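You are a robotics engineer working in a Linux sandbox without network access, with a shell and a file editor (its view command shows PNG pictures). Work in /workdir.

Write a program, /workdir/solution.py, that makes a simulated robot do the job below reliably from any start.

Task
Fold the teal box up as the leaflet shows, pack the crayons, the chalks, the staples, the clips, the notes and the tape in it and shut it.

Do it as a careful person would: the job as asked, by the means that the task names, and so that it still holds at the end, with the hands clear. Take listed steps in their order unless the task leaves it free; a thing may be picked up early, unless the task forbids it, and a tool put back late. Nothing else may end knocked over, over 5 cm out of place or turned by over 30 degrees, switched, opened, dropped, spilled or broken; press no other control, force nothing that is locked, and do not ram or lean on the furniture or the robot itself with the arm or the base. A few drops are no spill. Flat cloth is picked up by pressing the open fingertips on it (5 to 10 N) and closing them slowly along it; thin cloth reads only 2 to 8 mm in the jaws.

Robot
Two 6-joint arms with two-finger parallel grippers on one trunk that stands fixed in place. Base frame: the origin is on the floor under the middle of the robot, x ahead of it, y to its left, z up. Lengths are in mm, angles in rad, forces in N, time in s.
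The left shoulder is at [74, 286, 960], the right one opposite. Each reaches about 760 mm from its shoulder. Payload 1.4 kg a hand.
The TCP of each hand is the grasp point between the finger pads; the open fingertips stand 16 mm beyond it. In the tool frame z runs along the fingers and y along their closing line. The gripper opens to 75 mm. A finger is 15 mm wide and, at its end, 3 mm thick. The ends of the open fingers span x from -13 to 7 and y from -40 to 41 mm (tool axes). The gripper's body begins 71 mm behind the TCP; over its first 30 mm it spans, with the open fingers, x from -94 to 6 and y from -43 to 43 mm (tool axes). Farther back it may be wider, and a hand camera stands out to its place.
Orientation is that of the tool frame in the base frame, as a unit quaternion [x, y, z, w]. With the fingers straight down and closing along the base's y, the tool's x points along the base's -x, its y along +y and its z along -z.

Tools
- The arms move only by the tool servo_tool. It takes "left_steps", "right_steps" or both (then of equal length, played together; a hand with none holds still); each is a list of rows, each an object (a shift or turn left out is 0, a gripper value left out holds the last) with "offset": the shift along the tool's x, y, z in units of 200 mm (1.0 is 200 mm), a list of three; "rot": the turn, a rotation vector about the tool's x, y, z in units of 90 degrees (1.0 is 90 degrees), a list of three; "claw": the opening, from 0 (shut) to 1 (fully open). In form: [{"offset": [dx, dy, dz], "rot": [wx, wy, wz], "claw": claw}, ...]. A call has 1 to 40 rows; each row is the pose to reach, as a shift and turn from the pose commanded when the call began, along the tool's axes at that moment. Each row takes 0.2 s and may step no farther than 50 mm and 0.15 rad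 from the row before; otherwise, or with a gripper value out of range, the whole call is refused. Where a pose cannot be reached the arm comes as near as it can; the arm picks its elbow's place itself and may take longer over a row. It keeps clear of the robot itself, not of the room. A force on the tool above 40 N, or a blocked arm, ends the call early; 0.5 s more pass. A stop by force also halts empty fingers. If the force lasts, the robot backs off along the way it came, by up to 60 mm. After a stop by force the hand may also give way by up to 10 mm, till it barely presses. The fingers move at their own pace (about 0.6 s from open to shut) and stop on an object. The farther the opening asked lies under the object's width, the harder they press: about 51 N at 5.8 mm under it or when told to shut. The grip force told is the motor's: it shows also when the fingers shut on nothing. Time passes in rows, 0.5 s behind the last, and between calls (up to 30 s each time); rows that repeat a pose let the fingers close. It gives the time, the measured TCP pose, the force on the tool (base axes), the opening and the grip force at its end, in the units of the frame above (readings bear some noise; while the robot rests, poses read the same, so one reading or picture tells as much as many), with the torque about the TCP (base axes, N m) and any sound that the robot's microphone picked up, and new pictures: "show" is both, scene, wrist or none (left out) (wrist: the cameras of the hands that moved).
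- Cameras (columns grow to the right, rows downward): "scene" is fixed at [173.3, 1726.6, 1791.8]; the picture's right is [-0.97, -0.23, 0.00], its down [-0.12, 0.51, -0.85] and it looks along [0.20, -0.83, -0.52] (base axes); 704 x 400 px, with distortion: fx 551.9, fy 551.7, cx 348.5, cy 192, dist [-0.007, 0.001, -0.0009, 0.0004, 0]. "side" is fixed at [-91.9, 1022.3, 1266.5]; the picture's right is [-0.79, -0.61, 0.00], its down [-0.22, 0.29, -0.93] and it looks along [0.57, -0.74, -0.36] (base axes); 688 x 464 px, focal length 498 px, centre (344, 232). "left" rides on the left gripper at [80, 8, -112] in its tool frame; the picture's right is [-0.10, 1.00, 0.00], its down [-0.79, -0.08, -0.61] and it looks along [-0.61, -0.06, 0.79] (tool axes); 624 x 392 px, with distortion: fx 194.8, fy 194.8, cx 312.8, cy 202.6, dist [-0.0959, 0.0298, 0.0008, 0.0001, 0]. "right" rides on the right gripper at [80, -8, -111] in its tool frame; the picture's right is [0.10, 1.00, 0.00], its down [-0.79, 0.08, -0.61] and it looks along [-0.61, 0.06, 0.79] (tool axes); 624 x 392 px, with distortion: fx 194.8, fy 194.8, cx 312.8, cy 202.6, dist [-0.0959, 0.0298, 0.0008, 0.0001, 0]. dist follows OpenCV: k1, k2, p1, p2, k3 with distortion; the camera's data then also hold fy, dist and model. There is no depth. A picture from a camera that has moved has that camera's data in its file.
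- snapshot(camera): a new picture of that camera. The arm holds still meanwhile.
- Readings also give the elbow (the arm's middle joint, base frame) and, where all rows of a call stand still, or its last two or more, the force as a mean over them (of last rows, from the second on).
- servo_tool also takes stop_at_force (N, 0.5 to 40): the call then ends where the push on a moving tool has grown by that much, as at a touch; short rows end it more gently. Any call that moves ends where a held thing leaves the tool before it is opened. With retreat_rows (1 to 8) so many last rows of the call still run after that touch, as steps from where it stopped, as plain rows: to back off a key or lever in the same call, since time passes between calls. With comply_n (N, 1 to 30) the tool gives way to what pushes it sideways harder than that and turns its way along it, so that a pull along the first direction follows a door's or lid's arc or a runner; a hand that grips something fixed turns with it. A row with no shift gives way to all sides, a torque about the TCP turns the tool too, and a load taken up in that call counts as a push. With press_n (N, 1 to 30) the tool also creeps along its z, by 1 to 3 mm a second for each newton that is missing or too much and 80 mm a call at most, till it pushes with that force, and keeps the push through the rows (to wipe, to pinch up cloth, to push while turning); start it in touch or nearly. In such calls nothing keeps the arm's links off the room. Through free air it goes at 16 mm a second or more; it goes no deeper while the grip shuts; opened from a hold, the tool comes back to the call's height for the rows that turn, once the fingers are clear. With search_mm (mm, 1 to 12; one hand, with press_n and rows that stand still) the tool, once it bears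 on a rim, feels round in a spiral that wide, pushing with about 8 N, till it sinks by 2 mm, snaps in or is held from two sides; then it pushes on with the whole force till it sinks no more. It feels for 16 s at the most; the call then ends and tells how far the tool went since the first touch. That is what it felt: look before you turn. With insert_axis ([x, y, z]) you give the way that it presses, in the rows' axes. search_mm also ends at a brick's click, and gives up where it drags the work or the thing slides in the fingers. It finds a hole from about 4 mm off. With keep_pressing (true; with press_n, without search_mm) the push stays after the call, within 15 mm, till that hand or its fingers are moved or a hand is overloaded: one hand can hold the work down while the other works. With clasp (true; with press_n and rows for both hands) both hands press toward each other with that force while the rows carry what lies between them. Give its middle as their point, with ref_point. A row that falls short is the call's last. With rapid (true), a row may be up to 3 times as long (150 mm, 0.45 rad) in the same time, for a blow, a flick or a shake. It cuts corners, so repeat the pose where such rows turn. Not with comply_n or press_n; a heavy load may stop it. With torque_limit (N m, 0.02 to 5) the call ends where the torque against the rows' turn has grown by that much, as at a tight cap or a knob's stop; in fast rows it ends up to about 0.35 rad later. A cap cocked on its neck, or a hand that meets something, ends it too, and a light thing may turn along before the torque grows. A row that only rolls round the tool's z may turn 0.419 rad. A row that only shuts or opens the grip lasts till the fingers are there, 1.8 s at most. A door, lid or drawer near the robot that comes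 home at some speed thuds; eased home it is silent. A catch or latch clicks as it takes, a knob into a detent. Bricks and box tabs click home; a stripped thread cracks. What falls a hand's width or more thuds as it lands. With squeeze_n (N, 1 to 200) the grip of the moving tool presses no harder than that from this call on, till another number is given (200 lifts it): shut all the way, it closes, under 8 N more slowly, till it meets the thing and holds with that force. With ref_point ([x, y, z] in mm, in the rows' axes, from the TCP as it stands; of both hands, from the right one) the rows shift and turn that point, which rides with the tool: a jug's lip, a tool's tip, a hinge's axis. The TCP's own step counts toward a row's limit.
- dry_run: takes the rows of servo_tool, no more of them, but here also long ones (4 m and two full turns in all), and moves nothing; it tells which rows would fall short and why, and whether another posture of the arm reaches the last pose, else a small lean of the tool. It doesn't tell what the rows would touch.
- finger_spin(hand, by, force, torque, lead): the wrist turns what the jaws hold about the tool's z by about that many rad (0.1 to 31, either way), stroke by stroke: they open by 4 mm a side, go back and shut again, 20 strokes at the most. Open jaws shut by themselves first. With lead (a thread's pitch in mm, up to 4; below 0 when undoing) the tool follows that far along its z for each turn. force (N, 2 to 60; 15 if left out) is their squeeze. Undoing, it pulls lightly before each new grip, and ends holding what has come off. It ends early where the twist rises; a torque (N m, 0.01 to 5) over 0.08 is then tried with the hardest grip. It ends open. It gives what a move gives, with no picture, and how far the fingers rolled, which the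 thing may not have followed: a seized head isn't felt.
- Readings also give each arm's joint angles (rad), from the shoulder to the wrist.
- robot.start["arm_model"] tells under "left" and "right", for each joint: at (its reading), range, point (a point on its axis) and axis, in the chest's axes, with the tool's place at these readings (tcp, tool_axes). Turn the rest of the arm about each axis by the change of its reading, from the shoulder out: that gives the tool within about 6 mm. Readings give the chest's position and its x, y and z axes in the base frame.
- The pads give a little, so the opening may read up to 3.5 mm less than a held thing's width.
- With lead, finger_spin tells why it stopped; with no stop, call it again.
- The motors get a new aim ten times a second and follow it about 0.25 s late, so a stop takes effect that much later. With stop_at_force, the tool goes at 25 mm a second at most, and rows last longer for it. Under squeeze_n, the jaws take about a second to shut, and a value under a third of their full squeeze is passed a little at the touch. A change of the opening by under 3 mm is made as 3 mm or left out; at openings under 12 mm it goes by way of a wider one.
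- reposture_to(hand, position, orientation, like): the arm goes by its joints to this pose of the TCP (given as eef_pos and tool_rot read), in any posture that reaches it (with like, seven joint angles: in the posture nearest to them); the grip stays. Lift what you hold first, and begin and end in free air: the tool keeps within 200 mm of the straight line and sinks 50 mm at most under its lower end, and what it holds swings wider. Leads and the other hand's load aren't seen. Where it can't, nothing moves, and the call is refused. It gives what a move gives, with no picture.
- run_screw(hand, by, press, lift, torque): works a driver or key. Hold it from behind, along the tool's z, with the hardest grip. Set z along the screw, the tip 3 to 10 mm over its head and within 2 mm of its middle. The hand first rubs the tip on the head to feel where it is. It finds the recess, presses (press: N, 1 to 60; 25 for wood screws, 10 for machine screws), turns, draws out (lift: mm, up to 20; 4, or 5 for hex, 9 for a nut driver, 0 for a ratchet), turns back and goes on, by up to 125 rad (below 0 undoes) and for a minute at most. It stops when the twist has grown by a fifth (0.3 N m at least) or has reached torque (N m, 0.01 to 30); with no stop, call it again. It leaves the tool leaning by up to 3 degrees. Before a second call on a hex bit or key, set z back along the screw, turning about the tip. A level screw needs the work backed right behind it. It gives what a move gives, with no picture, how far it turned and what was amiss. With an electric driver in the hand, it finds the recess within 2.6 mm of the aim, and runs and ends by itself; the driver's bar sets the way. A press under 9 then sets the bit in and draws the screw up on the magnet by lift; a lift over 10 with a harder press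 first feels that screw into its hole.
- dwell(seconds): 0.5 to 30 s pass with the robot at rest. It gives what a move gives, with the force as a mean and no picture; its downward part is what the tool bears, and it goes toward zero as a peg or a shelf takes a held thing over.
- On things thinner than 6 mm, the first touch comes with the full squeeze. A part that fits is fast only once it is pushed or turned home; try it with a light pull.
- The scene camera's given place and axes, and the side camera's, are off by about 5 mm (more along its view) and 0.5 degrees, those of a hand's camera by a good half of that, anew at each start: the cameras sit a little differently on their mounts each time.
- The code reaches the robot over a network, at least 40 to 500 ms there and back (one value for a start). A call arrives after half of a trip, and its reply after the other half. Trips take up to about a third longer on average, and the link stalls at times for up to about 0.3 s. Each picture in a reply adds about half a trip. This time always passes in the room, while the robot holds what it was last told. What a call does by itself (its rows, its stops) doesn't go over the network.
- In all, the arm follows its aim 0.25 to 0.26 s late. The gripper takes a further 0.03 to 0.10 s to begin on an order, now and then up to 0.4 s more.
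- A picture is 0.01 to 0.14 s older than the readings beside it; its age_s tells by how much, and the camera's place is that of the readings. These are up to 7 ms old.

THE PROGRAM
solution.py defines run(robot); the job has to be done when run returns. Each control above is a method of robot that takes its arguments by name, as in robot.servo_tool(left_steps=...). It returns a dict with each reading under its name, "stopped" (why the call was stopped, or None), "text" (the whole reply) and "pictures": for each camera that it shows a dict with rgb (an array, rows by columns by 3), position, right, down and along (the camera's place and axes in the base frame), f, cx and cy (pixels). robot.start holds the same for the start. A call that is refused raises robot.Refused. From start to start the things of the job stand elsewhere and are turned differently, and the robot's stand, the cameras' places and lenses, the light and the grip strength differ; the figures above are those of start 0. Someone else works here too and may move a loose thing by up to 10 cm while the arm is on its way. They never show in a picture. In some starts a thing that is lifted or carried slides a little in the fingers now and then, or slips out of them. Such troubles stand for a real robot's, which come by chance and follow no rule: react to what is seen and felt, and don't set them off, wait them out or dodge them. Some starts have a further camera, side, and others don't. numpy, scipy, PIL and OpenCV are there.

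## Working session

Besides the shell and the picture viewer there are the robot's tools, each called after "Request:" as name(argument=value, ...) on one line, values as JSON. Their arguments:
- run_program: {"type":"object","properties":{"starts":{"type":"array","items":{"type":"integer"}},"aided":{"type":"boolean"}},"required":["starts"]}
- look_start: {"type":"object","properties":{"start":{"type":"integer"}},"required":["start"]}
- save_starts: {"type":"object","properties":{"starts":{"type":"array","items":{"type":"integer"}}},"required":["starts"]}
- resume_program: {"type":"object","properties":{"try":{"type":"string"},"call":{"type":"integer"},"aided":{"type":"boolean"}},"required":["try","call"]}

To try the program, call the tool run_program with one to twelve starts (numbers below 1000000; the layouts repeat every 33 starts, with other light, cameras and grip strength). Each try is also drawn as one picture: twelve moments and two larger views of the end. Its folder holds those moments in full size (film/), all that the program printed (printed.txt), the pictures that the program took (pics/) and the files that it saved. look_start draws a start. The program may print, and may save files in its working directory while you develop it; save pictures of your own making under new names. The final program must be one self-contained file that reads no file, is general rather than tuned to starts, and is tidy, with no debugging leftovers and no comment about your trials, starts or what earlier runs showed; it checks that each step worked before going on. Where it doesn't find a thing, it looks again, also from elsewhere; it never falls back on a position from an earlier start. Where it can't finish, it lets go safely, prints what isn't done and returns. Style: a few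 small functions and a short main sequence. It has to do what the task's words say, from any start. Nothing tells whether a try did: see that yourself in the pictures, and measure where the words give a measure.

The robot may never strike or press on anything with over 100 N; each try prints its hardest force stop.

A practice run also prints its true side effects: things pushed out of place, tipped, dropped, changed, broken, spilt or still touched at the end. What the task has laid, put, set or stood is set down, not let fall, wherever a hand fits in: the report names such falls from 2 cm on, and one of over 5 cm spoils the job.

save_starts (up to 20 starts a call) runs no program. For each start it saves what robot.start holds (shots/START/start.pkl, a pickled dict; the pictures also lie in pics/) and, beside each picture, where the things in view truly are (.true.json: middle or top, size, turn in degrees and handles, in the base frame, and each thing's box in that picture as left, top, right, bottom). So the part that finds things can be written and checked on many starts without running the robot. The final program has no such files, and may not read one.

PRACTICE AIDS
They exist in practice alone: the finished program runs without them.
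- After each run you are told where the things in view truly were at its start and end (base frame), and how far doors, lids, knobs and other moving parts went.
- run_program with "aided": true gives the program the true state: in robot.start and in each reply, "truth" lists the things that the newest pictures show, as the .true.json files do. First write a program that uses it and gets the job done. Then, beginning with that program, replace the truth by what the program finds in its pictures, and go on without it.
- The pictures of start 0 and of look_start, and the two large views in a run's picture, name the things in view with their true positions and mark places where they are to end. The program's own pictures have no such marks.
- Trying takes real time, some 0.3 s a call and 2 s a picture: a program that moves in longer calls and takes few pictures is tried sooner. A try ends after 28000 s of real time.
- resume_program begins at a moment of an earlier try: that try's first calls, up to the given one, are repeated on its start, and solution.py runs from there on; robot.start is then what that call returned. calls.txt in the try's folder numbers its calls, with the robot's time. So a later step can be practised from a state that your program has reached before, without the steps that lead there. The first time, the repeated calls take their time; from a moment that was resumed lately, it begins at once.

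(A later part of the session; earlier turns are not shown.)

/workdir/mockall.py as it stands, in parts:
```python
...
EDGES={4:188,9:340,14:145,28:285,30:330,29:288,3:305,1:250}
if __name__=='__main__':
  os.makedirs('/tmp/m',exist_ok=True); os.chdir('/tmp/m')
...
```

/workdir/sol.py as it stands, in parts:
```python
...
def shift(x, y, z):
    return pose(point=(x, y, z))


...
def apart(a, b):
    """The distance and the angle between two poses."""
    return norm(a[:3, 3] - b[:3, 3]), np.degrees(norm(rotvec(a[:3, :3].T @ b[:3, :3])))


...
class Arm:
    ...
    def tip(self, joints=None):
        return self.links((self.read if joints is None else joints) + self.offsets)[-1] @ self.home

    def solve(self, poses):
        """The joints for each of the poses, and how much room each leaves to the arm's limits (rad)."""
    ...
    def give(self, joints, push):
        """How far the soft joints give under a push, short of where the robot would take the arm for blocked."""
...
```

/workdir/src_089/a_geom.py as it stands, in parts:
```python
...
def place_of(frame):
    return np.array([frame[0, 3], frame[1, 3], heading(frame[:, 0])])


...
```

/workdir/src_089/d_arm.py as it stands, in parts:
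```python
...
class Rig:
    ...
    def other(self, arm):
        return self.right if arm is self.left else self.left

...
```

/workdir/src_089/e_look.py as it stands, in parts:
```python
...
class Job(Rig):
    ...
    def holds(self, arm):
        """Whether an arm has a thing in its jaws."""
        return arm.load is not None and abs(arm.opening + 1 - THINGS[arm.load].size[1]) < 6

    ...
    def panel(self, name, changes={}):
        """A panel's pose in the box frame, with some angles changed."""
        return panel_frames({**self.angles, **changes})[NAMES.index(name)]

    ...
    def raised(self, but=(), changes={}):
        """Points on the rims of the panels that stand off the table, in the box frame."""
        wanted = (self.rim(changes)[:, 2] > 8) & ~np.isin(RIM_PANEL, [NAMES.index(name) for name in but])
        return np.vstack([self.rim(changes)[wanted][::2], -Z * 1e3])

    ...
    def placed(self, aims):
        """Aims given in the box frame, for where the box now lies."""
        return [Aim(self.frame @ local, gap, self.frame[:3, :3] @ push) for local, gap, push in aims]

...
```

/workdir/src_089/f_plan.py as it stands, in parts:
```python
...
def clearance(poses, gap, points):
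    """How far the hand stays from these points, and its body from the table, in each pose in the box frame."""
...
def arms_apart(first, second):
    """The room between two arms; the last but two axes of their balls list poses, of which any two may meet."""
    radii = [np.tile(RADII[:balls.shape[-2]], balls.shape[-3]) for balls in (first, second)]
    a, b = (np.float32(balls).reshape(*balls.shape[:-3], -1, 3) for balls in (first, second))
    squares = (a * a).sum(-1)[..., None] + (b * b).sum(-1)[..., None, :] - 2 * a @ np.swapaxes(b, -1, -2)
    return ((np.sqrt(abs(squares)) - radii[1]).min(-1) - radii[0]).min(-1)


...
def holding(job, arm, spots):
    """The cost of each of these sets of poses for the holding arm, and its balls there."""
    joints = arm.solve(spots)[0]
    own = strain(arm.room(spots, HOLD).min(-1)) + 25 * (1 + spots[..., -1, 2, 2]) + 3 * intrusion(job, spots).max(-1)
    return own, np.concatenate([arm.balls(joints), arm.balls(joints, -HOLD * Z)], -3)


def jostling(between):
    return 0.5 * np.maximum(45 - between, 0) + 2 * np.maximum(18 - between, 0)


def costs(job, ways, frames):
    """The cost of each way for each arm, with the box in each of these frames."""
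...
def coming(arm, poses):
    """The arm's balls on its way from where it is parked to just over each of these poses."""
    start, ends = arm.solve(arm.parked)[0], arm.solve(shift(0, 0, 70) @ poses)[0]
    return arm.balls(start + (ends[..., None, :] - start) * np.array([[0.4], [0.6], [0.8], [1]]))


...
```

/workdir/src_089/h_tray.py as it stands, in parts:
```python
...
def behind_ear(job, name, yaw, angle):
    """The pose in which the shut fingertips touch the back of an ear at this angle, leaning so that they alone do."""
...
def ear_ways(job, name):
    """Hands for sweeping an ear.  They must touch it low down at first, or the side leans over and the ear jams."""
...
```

```bash
cd /workdir; export OMP_NUM_THREADS=1 OPENBLAS_NUM_THREADS=1; cat > dg1.py <<'E'
from dbg import *
import sol,glob
sol.trace=lambda *a:None
def load(run,n):
    ns=sorted(int(f.split('_')[-1][:-4]) for f in glob.glob(f'runs/{run}/st_*.pkl')); k=max(x for x in ns if x<=n)
    job=pickle.load(open(f'runs/{run}/st_{k}.pkl','rb'))[0]
    ms=sorted(int(f.split('_')[-1][:-4]) for f in glob.glob(f'runs/{run}/m_*.pkl')); k=max(x for x in ms if x<=n)
    m=pickle.load(open(f'runs/{run}/m_{k:03d}.pkl','rb')); job.frame,job.angles=m[3][0],m[3][1]; job.tip=m[5]; return job
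def report(arm,T,push,tag):
    q=arm.solve(T)[0]; g=arm.give(q,np.array(push,float)); a=np.clip(q+g,arm.low+.006,arm.high-.006); d=apart(arm.tip(q),arm.tip(a))
    print(tag,'off %.0f mm %.0f deg'%d,'give',np.degrees(g),'clip',np.degrees(q+g-a),'d',(arm.tip(a)-arm.tip(q))[:3,3],'lean %.0f'%np.degrees(np.arccos(-T[2,2])),'at',T[:3,3])
if __name__=='__main__':
  for run,n,tag in (('089_start17',260,'blocked'),('089_start17',328,'ok'),('089_start1',389,'blocked'),('089_start9',371,'blocked?'),('089_start9',400,'ok'),('089_start0',300,'ok'),('089_start3',271,'ok'),('089_start4',362,'ok'),('089_start5',368,'ok'),('089_start30',279,'ok'),('089_start14',331,'ok')):
    job=load(run,n); T=shift(0,0,-70)@job.tip; report(job.right,T,(0,0,-21),f'{run} {tag}')
  for run,n in (('089_start0',586),('089_start0',616),('089_start0',645),('089_start0',662),('089_start4',702),('089_start4',750),('089_start0',422),('089_start0',517)):
    job=load(run,n); T=shift(0,0,-45)@job.tip; report(job.left,T,(0,0,-25),f'{run} {n}')
E
python3 dg1.py; grep -h "blocked" runs/089_start*/log.txt | cut -c1-100 | sort | uniq -c | head -20; for s in 3 5 9; do grep -E "pry|fold [0-9]|choose [0-9]" runs/089_start$s/log.txt | grep -B1 "lf:" | cut -c1-150; done
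```

```text
089_start17 blocked off 100 mm 16 deg give [ 0.   4.3  2.6  8.7  2.1 -1.3] clip [0. 0. 0. 0. 0. 0.] d [-46.4 -57.2 -67.1] lean 40 at [415.9 114.  741.4]
089_start17 ok off 100 mm 16 deg give [ 0.   4.3  2.6  8.5  1.9 -1.2] clip [0. 0. 0. 0. 0. 0.] d [-46.7 -54.7 -68.9] lean 40 at [438.8 119.1 744.9]
089_start1 blocked off 98 mm 15 deg give [ 0.   4.8  2.9  7.5 -0.  -0. ] clip [0. 0. 0. 0. 0. 0.] d [-32.7 -52.6 -76.1] lean 37 at [391.8 227.2 818.5]
089_start9 blocked? off 99 mm 14 deg give [ 0.   4.2  2.5  7.5  1.3 -1.1] clip [0. 0. 0. 0. 0. 0.] d [-28.5 -56.5 -75.5] lean 40 at [365.6 282.1 743.4]
089_start9 ok off 98 mm 15 deg give [ 0.   4.2  2.5  7.9  1.4 -1.1] clip [0. 0. 0. 0. 0. 0.] d [-40.  -53.9 -72.1] lean 40 at [435.8 192.6 741.9]
089_start0 ok off 100 mm 14 deg give [ 0.   4.3  2.6  7.4  4.2 -1.7] clip [0. 0. 0. 0. 0. 0.] d [-29.1 -51.8 -79.9] lean 44 at [417.4 248.2 736.2]
089_start3 ok off 98 mm 14 deg give [ 0.   4.3  2.5  7.5  3.6 -1.6] clip [0. 0. 0. 0. 0. 0.] d [-31.6 -50.6 -77.7] lean 44 at [418.  235.4 742.9]
089_start4 ok off 100 mm 15 deg give [ 0.   4.4  2.6  7.5  4.4 -1.8] clip [0. 0. 0. 0. 0. 0.] d [-25.8 -55.1 -79.3] lean 44 at [368.2 260.5 741.5]
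089_start5 ok off 100 mm 14 deg give [ 0.   4.4  2.6  7.2  4.4 -1.7] clip [0. 0. 0. 0. 0. 0.] d [-28.3 -52.7 -80.4] lean 44 at [407.3 246.  739.7]
089_start30 ok off 98 mm 16 deg give [ 0.   4.1  2.6  8.8 -1.9  1.3] clip [0. 0. 0. 0. 0. 0.] d [-42.8 -58.3 -66.6] lean 40 at [379.6 159.  743.2]
089_start14 ok off 99 mm 15 deg give [ 0.   4.4  2.6  7.4  4.  -1.6] clip [0. 0. 0. 0. 0. 0.] d [-33.7 -50.9 -78.6] lean 44 at [431.8 210.3 743.5]
089_start0 586 off 100 mm 10 deg give [ 0.   8.4  3.8 -5.2 -6.6 -0.6] clip [0. 0. 0. 0. 0. 0.] d [-33.9 -26.1 -90.7] lean 2 at [560.9 413.2 735.8]
089_start0 616 off 93 mm 9 deg give [ 0.   8.   3.7 -5.2 -6.8 -0.6] clip [0. 0. 0. 0. 0. 0.] d [-32.9 -26.2 -82.6] lean 2 at [538.  406.1 738.4]
089_start0 645 off 85 mm 9 deg give [ 0.   7.6  3.5 -5.  -7.  -0.5] clip [0. 0. 0. 0. 0. 0.] d [-31.8 -26.  -74.6] lean 1 at [514.7 397.1 741.1]
089_start0 662 off 101 mm 17 deg give [ 0.   6.5  3.7  4.5 -7.6  1.2] clip [0. 0. 0. 0. 0. 0.] d [-72.9 -29.4 -62.9] lean 15 at [488.3 385.  755.2]
089_start4 702 off 89 mm 8 deg give [ 0.   8.1  3.6 -6.1 -5.5 -0.8] clip [0. 0. 0. 0. 0. 0.] d [-33.4 -12.  -81.8] lean 8 at [529.2 255.2 740.3]
089_start4 750 off 77 mm 8 deg give [ 0.   7.3  3.4 -5.1 -6.  -0.6] clip [0. 0. 0. 0. 0. 0.] d [-36.3 -12.1 -66.8] lean 6 at [484.4 252.2 737.5]
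089_start0 422 off 62 mm 1 deg give [ 0.   6.7  2.8 -9.4  0.8 -0.4] clip [0. 0. 0. 0. 0. 0.] d [ -7.2  -0.5 -62. ] lean 4 at [433.6 479.7 738.5]
089_start0 517 off 76 mm 1 deg give [ 0.   7.5  3.1 -9.8 -0.4  1. ] clip [0. 0. 0. 0. 0. 0.] d [ -8.7  -1.  -75.1] lean 6 at [512.2 249.1 737.7]
      1   ! 263 ['stopped in row 18 (right hand): the arm was blocked (hand on something outside); the comma
      1   ! 282 ['stopped in row 18 (right hand): the arm was blocked (hand on something outside); the comma
      1   ! 298 ['stopped in row 18 (right hand): the arm was blocked (hand on something outside); the comma
      1   ! 314 ['stopped in row 18 (right hand): the arm was blocked (hand on something outside); the comma
      1   ! 374 ['stopped in row 18 (right hand): the arm was blocked (hand on something outside); the comma
      1   ! 391 ['stopped in row 18 (right hand): the arm was blocked (hand on something outside); the comma
      1   ! 407 ['stopped in row 18 (right hand): the arm was blocked (hand on something outside); the comma
      1   ! 423 ['stopped in row 18 (right hand): the arm was blocked (hand on something outside); the comma
      1   ! 439 ['stopped in row 18 (right hand): the arm was blocked (hand on something outside); the comma
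      1   ! 620 ['stopped in row 26 (left hand): the arm was blocked (hand on something outside); the comman
      1   ! 649 ['stopped in row 23 (left hand): the arm was blocked (hand on something outside); the comman
   left choose 0
637 pry 0.1 -4 l [-15.8 268.4  16.6] F [-1.1  6.3 23.8] o 32.4 lf:54 llw:103 rlw:103 lbe:79 rbe:89 ls:90 box 473,215,742 21 t0
   left choose 0
653 fold 35 117 32 32 l [-15.1 239.8  11. ] F [-2.5  4.2 25.7] o 28.8 lf:115 llw:103 rlw:103 lbe:79 rbe:88 ls:90 box 475,213,742 21 t0
   left choose 0
669 fold 43 126 36 34 l [-15.3 223.9  12. ] F [-1.7  1.8 26.6] o 29.2 lf:136 llw:103 rlw:103 lbe:79 rbe:88 ls:90 box 476,210,742 21 t0
   left choose 0
693 pry 0.0 -4 l [ 15.7 255.1   2.7] F [ 0.5  1.8 19.5] o 0.0 lf:7 rlw:103 llw:103 rbe:81 lbe:81 rs:90 box 498,409,742 160 t0
   left choose 0
721 fold 31 117 50 33 l [ 17.4 250.5  17.3] F [ 0.8  6.2 22.6] o 30.4 lf:70 rlw:103 llw:103 rbe:80 lbe:80 rs:90 box 503,422,742 160 t0
   left choose 0
737 fold 38 117 27 33 l [ 17.1 232.9   9.3] F [ 1.3  2.  23.8] o 30.1 lf:127 rlw:103 llw:103 rbe:80 lbe:80 rs:90 box 505,426,742 160 t0
   left choose 0
679 pry 0.2 -5 l [ 17.3 266.   13.1] F [ 0.1  3.9 20.1] o 32.3 lf:54 rlw:103 llw:103 rbe:83 lbe:83 rs:90 box 488,451,742 174 t0
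   left choose 0
707 fold 35 117 33 33 l [ 18.3 239.    8. ] F [ 1.7  3.7 22.6] o 27.7 lf:114 rlw:103 llw:103 rbe:83 lbe:83 rs:90 box 489,454,742 174 t0
   left choose 0
723 fold 42 126 36 33 l [ 18.3 227.6   7.9] F [ 2.3  2.7 23. ] o 29.0 lf:126 rlw:103 llw:103 rbe:83 lbe:83 rs:90 box 490,458,742 174 t0
```

```bash
cd /workdir; export OMP_NUM_THREADS=1 OPENBLAS_NUM_THREADS=1; cat > dg2.py <<'E'
from dg1 import *
for run,n,name in (('089_start17',394,'right back ear'),('089_start4',438,'right back ear'),('089_start1',312,'right front ear'),('089_start14',276,'right front ear'),('089_start1',269,'left front ear')):
    job=load(run,n); ways=ear_ways(job,name); t=time.time(); tab=costs(job,ways,job.frame[None])[0]; print(run,place_of(job.frame),'costs',np.sort(tab,None)[:4],[(job.arms[a].name,ways.options[w]) for a,w in zip(*np.unravel_index(np.argsort(tab,None)[:3],tab.shape))],job.angles[name])
    def sweep(yaw):
        start = job.angles[name]
        return [Aim(behind_ear(job, name, yaw, angle), 0, job.panel(name, {name: angle})[:3, 2] * np.clip((angle - start) / 10, 0, 1.8)) for angle in np.linspace(start - 24, 145, 18)]
    a,w=np.unravel_index(tab.argmin(),tab.shape); worker=job.arms[a]; aims=sweep(ways.options[w])
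    arm, (poses, _, pushes) = job.other(worker), map(np.array, zip(*job.placed(aims)))
    spots, joints = holds(arm, job.frame[None], ways.held, LEANS)[0], worker.solve(poses)[0]
    own, balls = holding(job, arm, spots); walls = clearance(inv(job.frame) @ spots[:, 0], 0, job.raised())
    h1=arms_apart(balls,coming(worker,poses[0])); h2=arms_apart(balls,worker.balls(joints)); h3=arms_apart(coming(arm, spots[:, 0]), worker.balls(joints)[-1:]); h4=arms_apart(balls[...,:10,:],worker.balls(worker.solve(job.frame@ways.poses[w][[0,2,4]])[0])[:,:10])
    per=[arms_apart(balls,worker.balls(joints)[i:i+1]) for i in range(18)]
    for i in np.argsort(own+jostling(h4))[:2].tolist()+np.argsort(own+jostling(np.minimum(h1,h2))+4*np.maximum(12-walls,0))[:2].tolist(): print('  ',i//27,i%27,'own %.0f walls %.0f coming %.0f path %.0f hcoming %.0f planner %.0f'%(own[i],walls[i],h1[i],h2[i],h3[i],h4[i]),np.round([p[i] for p in per[::2]]))
E
python3 dg2.py
```

```text
089_start17 [ 354.7  169.1 -101.2] costs [ 22.9  32.6  39.7 358.5] [('left', 20), ('left', 0), ('left', 40)] -36.435892357344024
   3 5 own 8 walls -6 coming 66 path 25 hcoming -1 planner 46 [27. 42. 46. 61. 68. 71. 65. 46. 36.]
   1 22 own 11 walls -7 coming 88 path 49 hcoming -31 planner 49 [57. 72. 82. 89. 93. 97. 83. 62. 57.]
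   2 22 own 4 walls -3 coming 51 path 24 hcoming -26 planner 27 [26. 29. 42. 55. 57. 58. 47. 31. 26.]
   1 4 own 3 walls -4 coming 47 path 17 hcoming -29 planner 19 [18. 20. 29. 38. 44. 44. 41. 24. 23.]
089_start4 [ 326.6  184.9 -100. ] costs [20.9 25.4 35.5 40.1] [('left', 20), ('left', 0), ('left', 40)] -43.81091648638078
   4 21 own 3 walls 6 coming 22 path -10 hcoming -32 planner 31 [21. 30. 39. 51. 59. 46. 28.  8. -6.]
   1 5 own 11 walls -6 coming 60 path 30 hcoming -34 planner 43 [43. 42. 54. 68. 64. 63. 56. 43. 37.]
   1 1 own 10 walls 6 coming 18 path 10 hcoming -38 planner 10 [29. 22. 24. 31. 37. 40. 37. 37. 28.]
   1 13 own 5 walls 9 coming 8 path -2 hcoming -30 planner 9 [ 9.  8.  5. 14. 23. 22. 22. 12.  6.]
089_start1 [315.4 280.3   9.7] costs [17.9 24.4 28.4 31.8] [('left', 280), ('left', 300), ('left', 20)] -45.49222196407069
   0 2 own 9 walls 8 coming 99 path 31 hcoming -9 planner 44 [105. 108. 102. 100.  89.  65.  45.  39.  33.]
   2 2 own 6 walls 4 coming 49 path -2 hcoming -11 planner 27 [54. 63. 64. 59. 44. 27. 10. -1.  1.]
   0 2 own 9 walls 8 coming 99 path 31 hcoming -9 planner 44 [105. 108. 102. 100.  89.  65.  45.  39.  33.]
   3 5 own 30 walls 15 coming 73 path 21 hcoming -18 planner 31 [ 88. 105. 105.  82.  61.  38.  24.  21.  21.]
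089_start14 [324.4 299.1   8.2] costs [17.4 22.6 59.  70.8] [('left', 280), ('left', 300), ('left', 40)] -39.623494837971336
   0 2 own 6 walls 8 coming 94 path 31 hcoming -6 planner 43 [104. 101.  99.  98.  87.  62.  44.  37.  32.]
   1 14 own 15 walls -4 coming 86 path 34 hcoming -25 planner 47 [90. 89. 95. 87. 82. 69. 53. 44. 42.]
   0 2 own 6 walls 8 coming 94 path 31 hcoming -6 planner 43 [104. 101.  99.  98.  87.  62.  44.  37.  32.]
   0 11 own 7 walls 9 coming 70 path 3 hcoming -18 planner 11 [71. 57. 61. 63. 46. 28. 14.  7.  7.]
089_start1 [400.2 274.9 -94.9] costs [ 9.2 10.2 16.6 20.9] [('left', 180), ('left', 160), ('left', 200)] -44.91611951420473
   4 8 own 6 walls -4 coming 142 path 12 hcoming 37 planner 51 [119. 134. 128. 115. 117. 106.  87.  67.  32.]
   5 8 own 6 walls -4 coming 158 path 48 hcoming 59 planner 48 [131. 146. 146. 139. 143. 134. 114.  99.  58.]
   5 2 own 6 walls -1 coming 120 path 34 hcoming 28 planner 50 [ 83. 101. 109. 108. 114. 101.  80.  65.  43.]
   5 8 own 6 walls -4 coming 158 path 48 hcoming 59 planner 48 [131. 146. 146. 139. 143. 134. 114.  99.  58.]
```

```bash
cd /workdir; ls; wc -l src/*.py; cat src/d_arm.py
```

```text
__pycache__
b1.pkl
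b1.py
b1a.py
b2.py
bench.py
cache.py
cal1.pkl
cal1.py
cal2.py
cases
cases.py
col.py
cs.py
dbg.py
dg1.py
dg2.py
dry1.py
dry2.py
dry3.pkl
dry3.py
dry4.pkl
dry4.py
dry5.pkl
dry5.py
dry6.py
dry_all.pkl
dv.py
ed.py
ex_ear.py
feas.py
harness.py
kin.py
kin0.py
kp.py
lay.py
lay2.py
lg.py
mis.py
mk.py
mock.py
mockall.py
mont.py
outl.pkl
outl.py
pics
plan.py
runs
sh.py
shots
sol.py
solution.py
src
src_083
src_085
src_086
src_087
src_089
src_old
start0
t1.py
tc.py
tmap.py
up.py
v
wrong.py
xl.py
  102 src/a_geom.py
   83 src/b_view.py
  206 src/c_box.py
   54 src/c_things.py
  283 src/d_arm.py
  213 src/e_look.py
   60 src/e_map.py
  268 src/f_plan.py
  116 src/g_fold.py
  205 src/h_tray.py
  150 src/i_pack.py
  109 src/j_lid.py
   78 src/k_main.py
    6 src/z_dev.py
 1933 total
# ---------------------------------------------------------------- the arms

JOINTS = [0, 1, 3, 4, 5, 6]
STIFFNESS = np.array([80, 80, 80, 10, 10, 10]) * 1e3         # N mm per rad
STICTION = np.array([4.5, 13, 10, 9, 7.5, 7.5]) / 1e3        # rad by which a joint trails its command
PLATFORM_FRONT, PLATFORM_LEVELS = 140, (845, 905)             # what the arms stand on
FINGER_END, JAWS = 16.0, 75.0
FINGER_OUTLINE = np.array([(-27.1, 0, -28), (-6.8, 0, -2), (5.2, 0, 0), (5.2, 3.1, 0), (5, 5.6, -14), (5, 8.7, -30)])
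FINGER = np.array([(x, y, z) for xs, ys, z in (((-7, 5), (0, 3), 0), ((-70, 6), (0, 20), -76)) for x in xs for y in ys])
BODY = np.array(list(itertools.product((-94, 8), (-45, 45), (-74, -150))))
CAMERA = np.array(list(itertools.product((55, 105), (-30, 30), (-111, -151))))
UPPER_ARM, FOREARM, WRIST, ELBOW_BEND = 264.0, 252.2, 74.0, 0.2402

# Balls that stand for the arm: their middles, seen from the end of their link, and their radii.
FOREARM_BALLS = np.array([(0, 0, -170, 30), (0, 0, -80, 36), (0, 0, 0, 46)])
WRIST_BALLS = np.array([(-6, 0, -55, 46), (-72, 0, 0, 33)])
HAND_BALLS = np.array([(-46, 0, -165, 35), (-44, 0, -112, 32), (87, 0, -142, 14), (-85, 50, -85, 15), (-85, -50, -85, 15),
                       (0, 48, -83, 12), (0, -48, -83, 12), (35, 0, -135, 14), (-30, 0, -35, 32), (0, 0, -5, 30)])
RADII = np.float32(np.vstack([FOREARM_BALLS, WRIST_BALLS, HAND_BALLS])[:, 3])
CUBE = np.array(list(itertools.product((-1, 1), repeat=3)))

Aim = collections.namedtuple('Aim', 'pose gap push', defaults=(None, None, (0, 0, 0)))


def hand_parts(gap):
    """The corners of the fingers, the gripper's body and the camera, in the frame of the fingertips."""
    return [(FINGER + Y * gap / 2) * [1, side, 1] for side in (1, -1)] + [BODY, CAMERA]


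def pointing(point, yaw, pitch=0, roll=0):
    """The fingertips at a point, pointing down and by pitch toward yaw."""
    return pose(Rotation.from_euler('ZYZ', [yaw, 180 - pitch, roll], degrees=True).as_matrix(), point)


class Arm:
    """One arm: its kinematics, what was learnt of its errors and what it was last told.  Poses are the fingertips'."""

    def __init__(self, start, name):
        model = start['arm_model'][name]
        chest = np.round(start['chest position'], -1)
        self.name = name
        self.axes, self.pivots = unit(np.array(model['axis'])[JOINTS]), np.array(model['point'])[JOINTS] + chest
        self.twists = [np.vstack([np.c_[np.cross(np.eye(3), axis), np.cross(pivot, axis)], np.zeros(4)])
                       for axis, pivot in zip(self.axes, self.pivots)]
        self.sign = np.sign(self.axes[0, 2])
        self.rest = np.array(model['at'])[JOINTS]
        self.low, self.high = np.array(model['range'])[JOINTS].T
        tool = Rotation.from_matrix(np.array(model['tool_axes']).T).as_matrix()
        self.home = pose(tool, model['tcp'] + chest) @ shift(0, 0, FINGER_END)
        self.shoulder = np.r_[self.pivots[0, :2], self.pivots[1, 2]]
        outward = 50 * np.sign(self.shoulder[1])
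        self.parked = pointing(self.shoulder + apply(turn(Z, outward), [235, 0, 10]), outward)
        self.offsets, self.middles = np.zeros(6), self.balls_at_rest()
        self.gap, self.load = JAWS, None
        self.note(start)
        self.restart()
        self.lens = View(start['pictures'][name])
        self.mount = inv(self.command @ shift(0, 0, FINGER_END)) @ self.lens.pose
        self.hide_hand(self.lens)

    def balls_at_rest(self):
        """The middles of the balls of the forearm, the wrist and the hand at the start."""
        slopes = np.degrees(np.cumsum(self.rest[1:4]) - [0, ELBOW_BEND, 0])
        base = shift(*self.shoulder) @ turn(Z, np.degrees(self.rest[0]) * self.sign) @ shift(20, 0, 0)
        ends = np.cumsum([turn(Y, slope)[:3, 2] * length for slope, length in zip(slopes, (UPPER_ARM, FOREARM, WRIST))], 0)
        frames = [base @ shift(*end) @ turn(Y, slope) for end, slope in zip(ends[1:], slopes[1:])] + [self.home]
        return [apply(frame, balls[:, :3]) for frame, balls in zip(frames, (FOREARM_BALLS, WRIST_BALLS, HAND_BALLS))]

    def note(self, reply):
        self.read = np.array(reply[self.name + '_joint angles'])[JOINTS]
        self.opening = reply[self.name + '_opening']
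        self.force = np.array(reply[self.name + '_wrist_force'])
        self.measured = pose(Rotation.from_quat(reply[self.name + '_tool_rot']).as_matrix(), reply[self.name + '_eef_pos'])

    def restart(self):
        """Go on from the measured pose, as the robot does after a stop."""
        self.command, self.goal = self.measured, self.tip()
        self.joints, self.lead, self.push = self.read, np.zeros(6), np.zeros(3)

    def links(self, joints):
        """How each link has moved from where it was at the start."""
        angles = np.moveaxis(joints - self.rest, -1, 0)[..., None, None]
        turns = [np.eye(4) + np.sin(angle) * twist + (1 - np.cos(angle)) * (twist @ twist)
                 for twist, angle in zip(self.twists, angles)]
        return list(itertools.accumulate(turns, np.matmul))

    def tip(self, joints=None):
        return self.links((self.read if joints is None else joints) + self.offsets)[-1] @ self.home

    def solve(self, poses):
        """The joints for each of the poses, and how much room each leaves to the arm's limits (rad)."""
        sign, upper, fore, bend = self.sign, UPPER_ARM, FOREARM, ELBOW_BEND
        across, along = poses[..., :3, 0], poses[..., :3, 2]
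        wrist = poses[..., :3, 3] - 44 * across - (166.4 + FINGER_END) * along - self.shoulder
        out = unit(wrist * [1, 1, 0])
        slope = np.arctan2((along * out).sum(-1), along[..., 2]) % (2 * np.pi)
        normal = out * np.cos(slope)[..., None] - Z * np.sin(slope)[..., None]
        radius = norm(wrist[..., :2], axis=-1) - 20 - WRIST * np.sin(slope)
        height = wrist[..., 2] - WRIST * np.cos(slope)
        stretch = (radius ** 2 + height ** 2 - upper ** 2 - fore ** 2) / (2 * upper * fore)
        elbow = np.arccos(np.clip(stretch, -1, 1))
        lift = np.arctan2(radius, height) - np.arctan2(fore * np.sin(elbow), upper + fore * np.cos(elbow))
        roll = np.arctan2((across * np.cross(along, normal)).sum(-1), (across * normal).sum(-1))
        joints = np.stack([sign * np.arctan2(out[..., 1], out[..., 0]), lift, elbow + bend, slope - lift - elbow - bend,
                           np.arccos(sign * (along * np.cross(Z, out)).sum(-1)), sign * roll], -1) - self.offsets
        room = np.minimum(joints - self.low, self.high - joints).min(-1)
        return joints, np.minimum(room, 2 * (0.98 - stretch))

    def balls(self, joints, push=None):
        """The middles of the balls that stand for the arm at these joints, or where it is told to go so as to push."""
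        links = self.links(joints + self.offsets + (0 if push is None else self.give(joints, push)))
        return np.concatenate([spots_at(links[link], middles) for link, middles in zip((2, 3, 5), self.middles)], -2)

    def room(self, poses, down=0):
        """The room that each pose leaves to the arm's limits and, when it bears down, to the platform."""
        joints, room = self.solve(poses)
        x, _, z = np.moveaxis(self.balls(joints[room > 0], -down * Z if down else None), -1, 0)
        free = np.hypot(np.maximum(x - PLATFORM_FRONT, 0), np.maximum(abs(z - 829) - 10, 0)) - RADII
        room[room > 0] = np.minimum(room[room > 0], (free.min(-1) - 32) / 100)
        return room

    def nearest(self, target):
        """The joints for a pose, the hand leaning and rolling just as much as it takes to get there."""
        leans = np.radians(np.r_[0:70:0.25, 0:-50:-0.25])
        poses = np.repeat(target[None], len(leans), 0)
        side = unit(np.cross(target[:3, 3] - self.shoulder, Z))
        poses[:, :3, :3] = Rotation.from_rotvec(np.outer(leans, side)).as_matrix() @ target[:3, :3]
        for _ in range(2):
            roll = self.solve(poses)[0][:, 5]
            excess = (roll - np.clip(roll, self.low[5] + 0.04, self.high[5] - 0.04)) * self.sign
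            poses[:, :3, :3] = poses[:, :3, :3] @ Rotation.from_rotvec(np.outer(-excess, Z)).as_matrix()
        joints, room = self.solve(poses)
        return np.clip(joints[np.argmin(abs(leans) + 1e3 * np.maximum(0.02 - room, 0))], self.low, self.high)

    def line(self, aims, step):
        """Rows of joints, gap and push that go straight from aim to aim, by step mm at a time."""
        rows = []
        for target, gap, push in aims:
            target, push = self.goal if target is None else target, np.array(push, float)
            self.gap = self.gap if gap is None else gap
            distance, angle = apart(self.goal, target)
            count = int(np.ceil(max(distance / step, angle / min(7, 0.6 * step), norm(push - self.push) / 3, 1)))
            rows += [(self.nearest(blend(self.goal, target, part)), self.gap, self.push + (push - self.push) * part)
                     for part in np.arange(1, count + 1) / count]
            self.goal, self.push = target, push
        return rows

    def swing(self, target, gap=None):
        """Rows that go to a pose joint by joint, never lower than at either end."""
        ends = np.array([self.nearest(self.goal), self.nearest(target)])
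        self.goal, self.push, self.gap = self.tip(ends[1]), np.zeros(3), self.gap if gap is None else gap
        heights = [self.tip(joints)[2, 3] for joints in ends]
        count = int(np.ceil(max(apart(self.tip(ends[0]), self.goal)[0] / 35, np.ptp(ends, axis=0).max() / 0.11, 1)))
        rows = []
        for part in np.arange(1, count + 1) / count:
            joints = ends[0] + (ends[1] - ends[0]) * part
            sag = heights[0] + (heights[1] - heights[0]) * part - self.tip(joints)[2, 3]
            rows.append((self.nearest(shift(0, 0, sag) @ self.tip(joints)) if sag > 1 else joints, self.gap, self.push))
        return rows

    def give(self, joints, push):
        """How far the soft joints give under a push, short of where the robot would take the arm for blocked."""
        links = self.links(joints)
        point = links[-1][..., :3, :] @ self.home[:, 3]
        slopes = np.stack([np.cross(link[..., :3, :3] @ axis, point - link[..., :3, :] @ np.r_[pivot, 1])
                           for link, axis, pivot in zip(links, self.axes, self.pivots)], -2)
        bend = (slopes * push[..., None, :]).sum(-1) / STIFFNESS
        return bend * np.minimum(1, 101 / np.maximum(norm(bend[..., None, :] @ slopes, axis=-1), 1))

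    def order(self, joints, push):
        """The pose to command so that the soft joints come to these angles and press with this force."""
        self.lead = np.clip(self.lead + 3 * (joints - self.joints), -STICTION, STICTION)
        self.joints = joints
        asked = joints + self.lead + self.give(joints, push)
        return self.links(np.clip(asked, self.low + 0.006, self.high - 0.006))[-1] @ self.home @ shift(0, 0, -FINGER_END)

    def rows(self, orders):
        """The rows of a call that takes the arm through these poses and gaps."""
        moves, self.command = [(inv(self.command) @ command, gap) for command, gap in orders], orders[-1][0]
        return [{'offset': list(move[:3, 3] / 200), 'rot': list(rotvec(move[:3, :3]) / (np.pi / 2)),
                 'claw': float(np.clip(gap / JAWS, 0, 1))} for move, gap in moves]

    def hide_hand(self, view):
        for corners in hand_parts(self.opening)[:3]:
            view.hide(view.project(apply(inv(self.mount), corners)))

    def view(self, picture):
        """The hand camera's picture, placed by the corrected kinematics and with the robot itself masked."""
        view = View(picture)
        view.pose = self.tip() @ self.mount
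        self.hide_hand(view)
        pixels = np.argwhere(view.clear[::8, ::8])[:, ::-1] * 8
        for height in (level for level in PLATFORM_LEVELS if level < view.pose[2, 3]):
            for x, y in pixels[view.on_plane(pixels, height)[:, 0] < PLATFORM_FRONT]:
                view.clear[max(y - 6, 0):y + 7, max(x - 6, 0):x + 7] = 0
        return view

    def fit_mount(self, views):
        """Correct the camera's place on the hand by where the open fingers show in these pictures."""
        dark = -np.mean([view.rgb.max(2) for view in views], 0)
        corners = FINGER_OUTLINE + Y * self.opening / 2
        pieces = [(a + (b - a) * part, unit(b - a)) for a, b in zip(corners, corners[1:])
                  for part in (np.linspace(0.15, 0.85, 6) if norm(b - a) > 5 else [0.5])]
        points, along = (np.vstack([part, part * [1, -1, 1]]) for part in map(np.array, zip(*pieces)))
        points, along, change = apply(inv(self.mount), points), along @ self.mount[:3, :3], np.zeros(3)
        outward = np.cross(unit(points), along) * np.repeat([-1, 1], len(pieces))[:, None]
        for reach in (12, 8, 4, 2):
            pixels, normals = views[0].outline(points - change, along, outward)
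            edges, fall = find_edges(dark, pixels, normals, reach)
            change = settle(lambda x: ((views[0].project(points - x) - edges) * normals).sum(1)[fall > 6],
                            change, np.full(3, 4.0), reach / 8)[0]
        self.mount = self.mount @ shift(*change)


class Rig:
    """Both arms, moved through the robot's calls."""

    def __init__(self, robot):
        self.robot = robot
        self.left, self.right = self.arms = [Arm(robot.start, name) for name in ('left', 'right')]
        self.clicks = 0

    def note(self, reply):
        self.clicks += reply['text'].count('click')
        for arm in self.arms:
            arm.note(reply)

    def other(self, arm):
        return self.right if arm is self.left else self.left

    def play(self, tracks, **options):
        """Play each arm's rows together."""
        count = max(map(len, tracks.values()))
        rows = [{arm: rows[min(index, len(rows) - 1)] for arm, rows in tracks.items()} for index in range(count)]
        self.send([{arm: (arm.order(joints, push), gap) for arm, (joints, gap, push) in row.items()} for row in rows], options)

    def send(self, orders, options):
        """Send poses and gaps to the robot in steps that it takes.  Card that slips from the jaws is no reason to stop."""
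        steps, last = [], {arm: arm.command for arm in orders[0]}
        for order in orders:
            pieces = 1 + int(max(max(np.divide(apart(last[arm], order[arm][0]), (48, 8.2))) for arm in order))
            steps += [{arm: (blend(last[arm], command, (piece + 1) / pieces), gap) for arm, (command, gap) in order.items()}
                      for piece in range(pieces)]
            last = {arm: command for arm, (command, _) in order.items()}
        for index in range(0, len(steps), 40):
            batch = steps[index:index + 40]
            reply = self.robot.servo_tool(**{arm.name + '_steps': arm.rows([step[arm] for step in batch]) for arm in last}, **options)
            self.note(reply)
            slipped = re.search(r'row (\d+).*held thing left', reply['text'])
            if slipped and not any(arm.load for arm in self.arms):
                held = {arm: (arm.command, arm.gap) for arm in self.arms}
                for arm in self.arms:
                    arm.command = arm.measured
                    self.anchor(arm)
                return self.send([{**held, **step} for step in steps[index + int(slipped[1]):] or [steps[-1]]], options)
            stopped = 'now the measured one' in reply['text']
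            for arm in self.arms if stopped else ():
                arm.restart()
            if stopped or 'out of reach' in reply['text']:
                raise Stopped

    def anchor(self, arm):
        """Tell the arm its whole pose anew: after a stop it is not known exactly what it aims at."""
        self.note(self.robot.reposture_to(
            hand=arm.name, position=list(arm.command[:3, 3]), like=list(np.insert(arm.read, 2, 0)),
            orientation=list(Rotation.from_matrix(arm.command[:3, :3]).as_quat())))

    def move(self, arm, aims, step=25, **options):
        self.play({arm: arm.line(aims, step)}, **options)

    def wait(self, seconds):
        self.note(self.robot.dwell(seconds=seconds))

    def picture(self, arm):
        """What a hand's camera sees once the arm has come to rest."""
        self.wait(0.5)
        view, other = arm.view(self.robot.snapshot(camera=arm.name)['pictures'][arm.name]), self.other(arm)
        parts = [apply(other.tip(), corners) for corners in hand_parts(other.opening)]
        parts += [middle + max(radius, 40) * CUBE for middle, radius in zip(other.balls(other.read), RADII[:7])]
        for corners in (apply(inv(view.pose), corners) for corners in parts):
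            if corners[:, 2].min() > 10:
                view.hide(view.project(corners))
        return view
```

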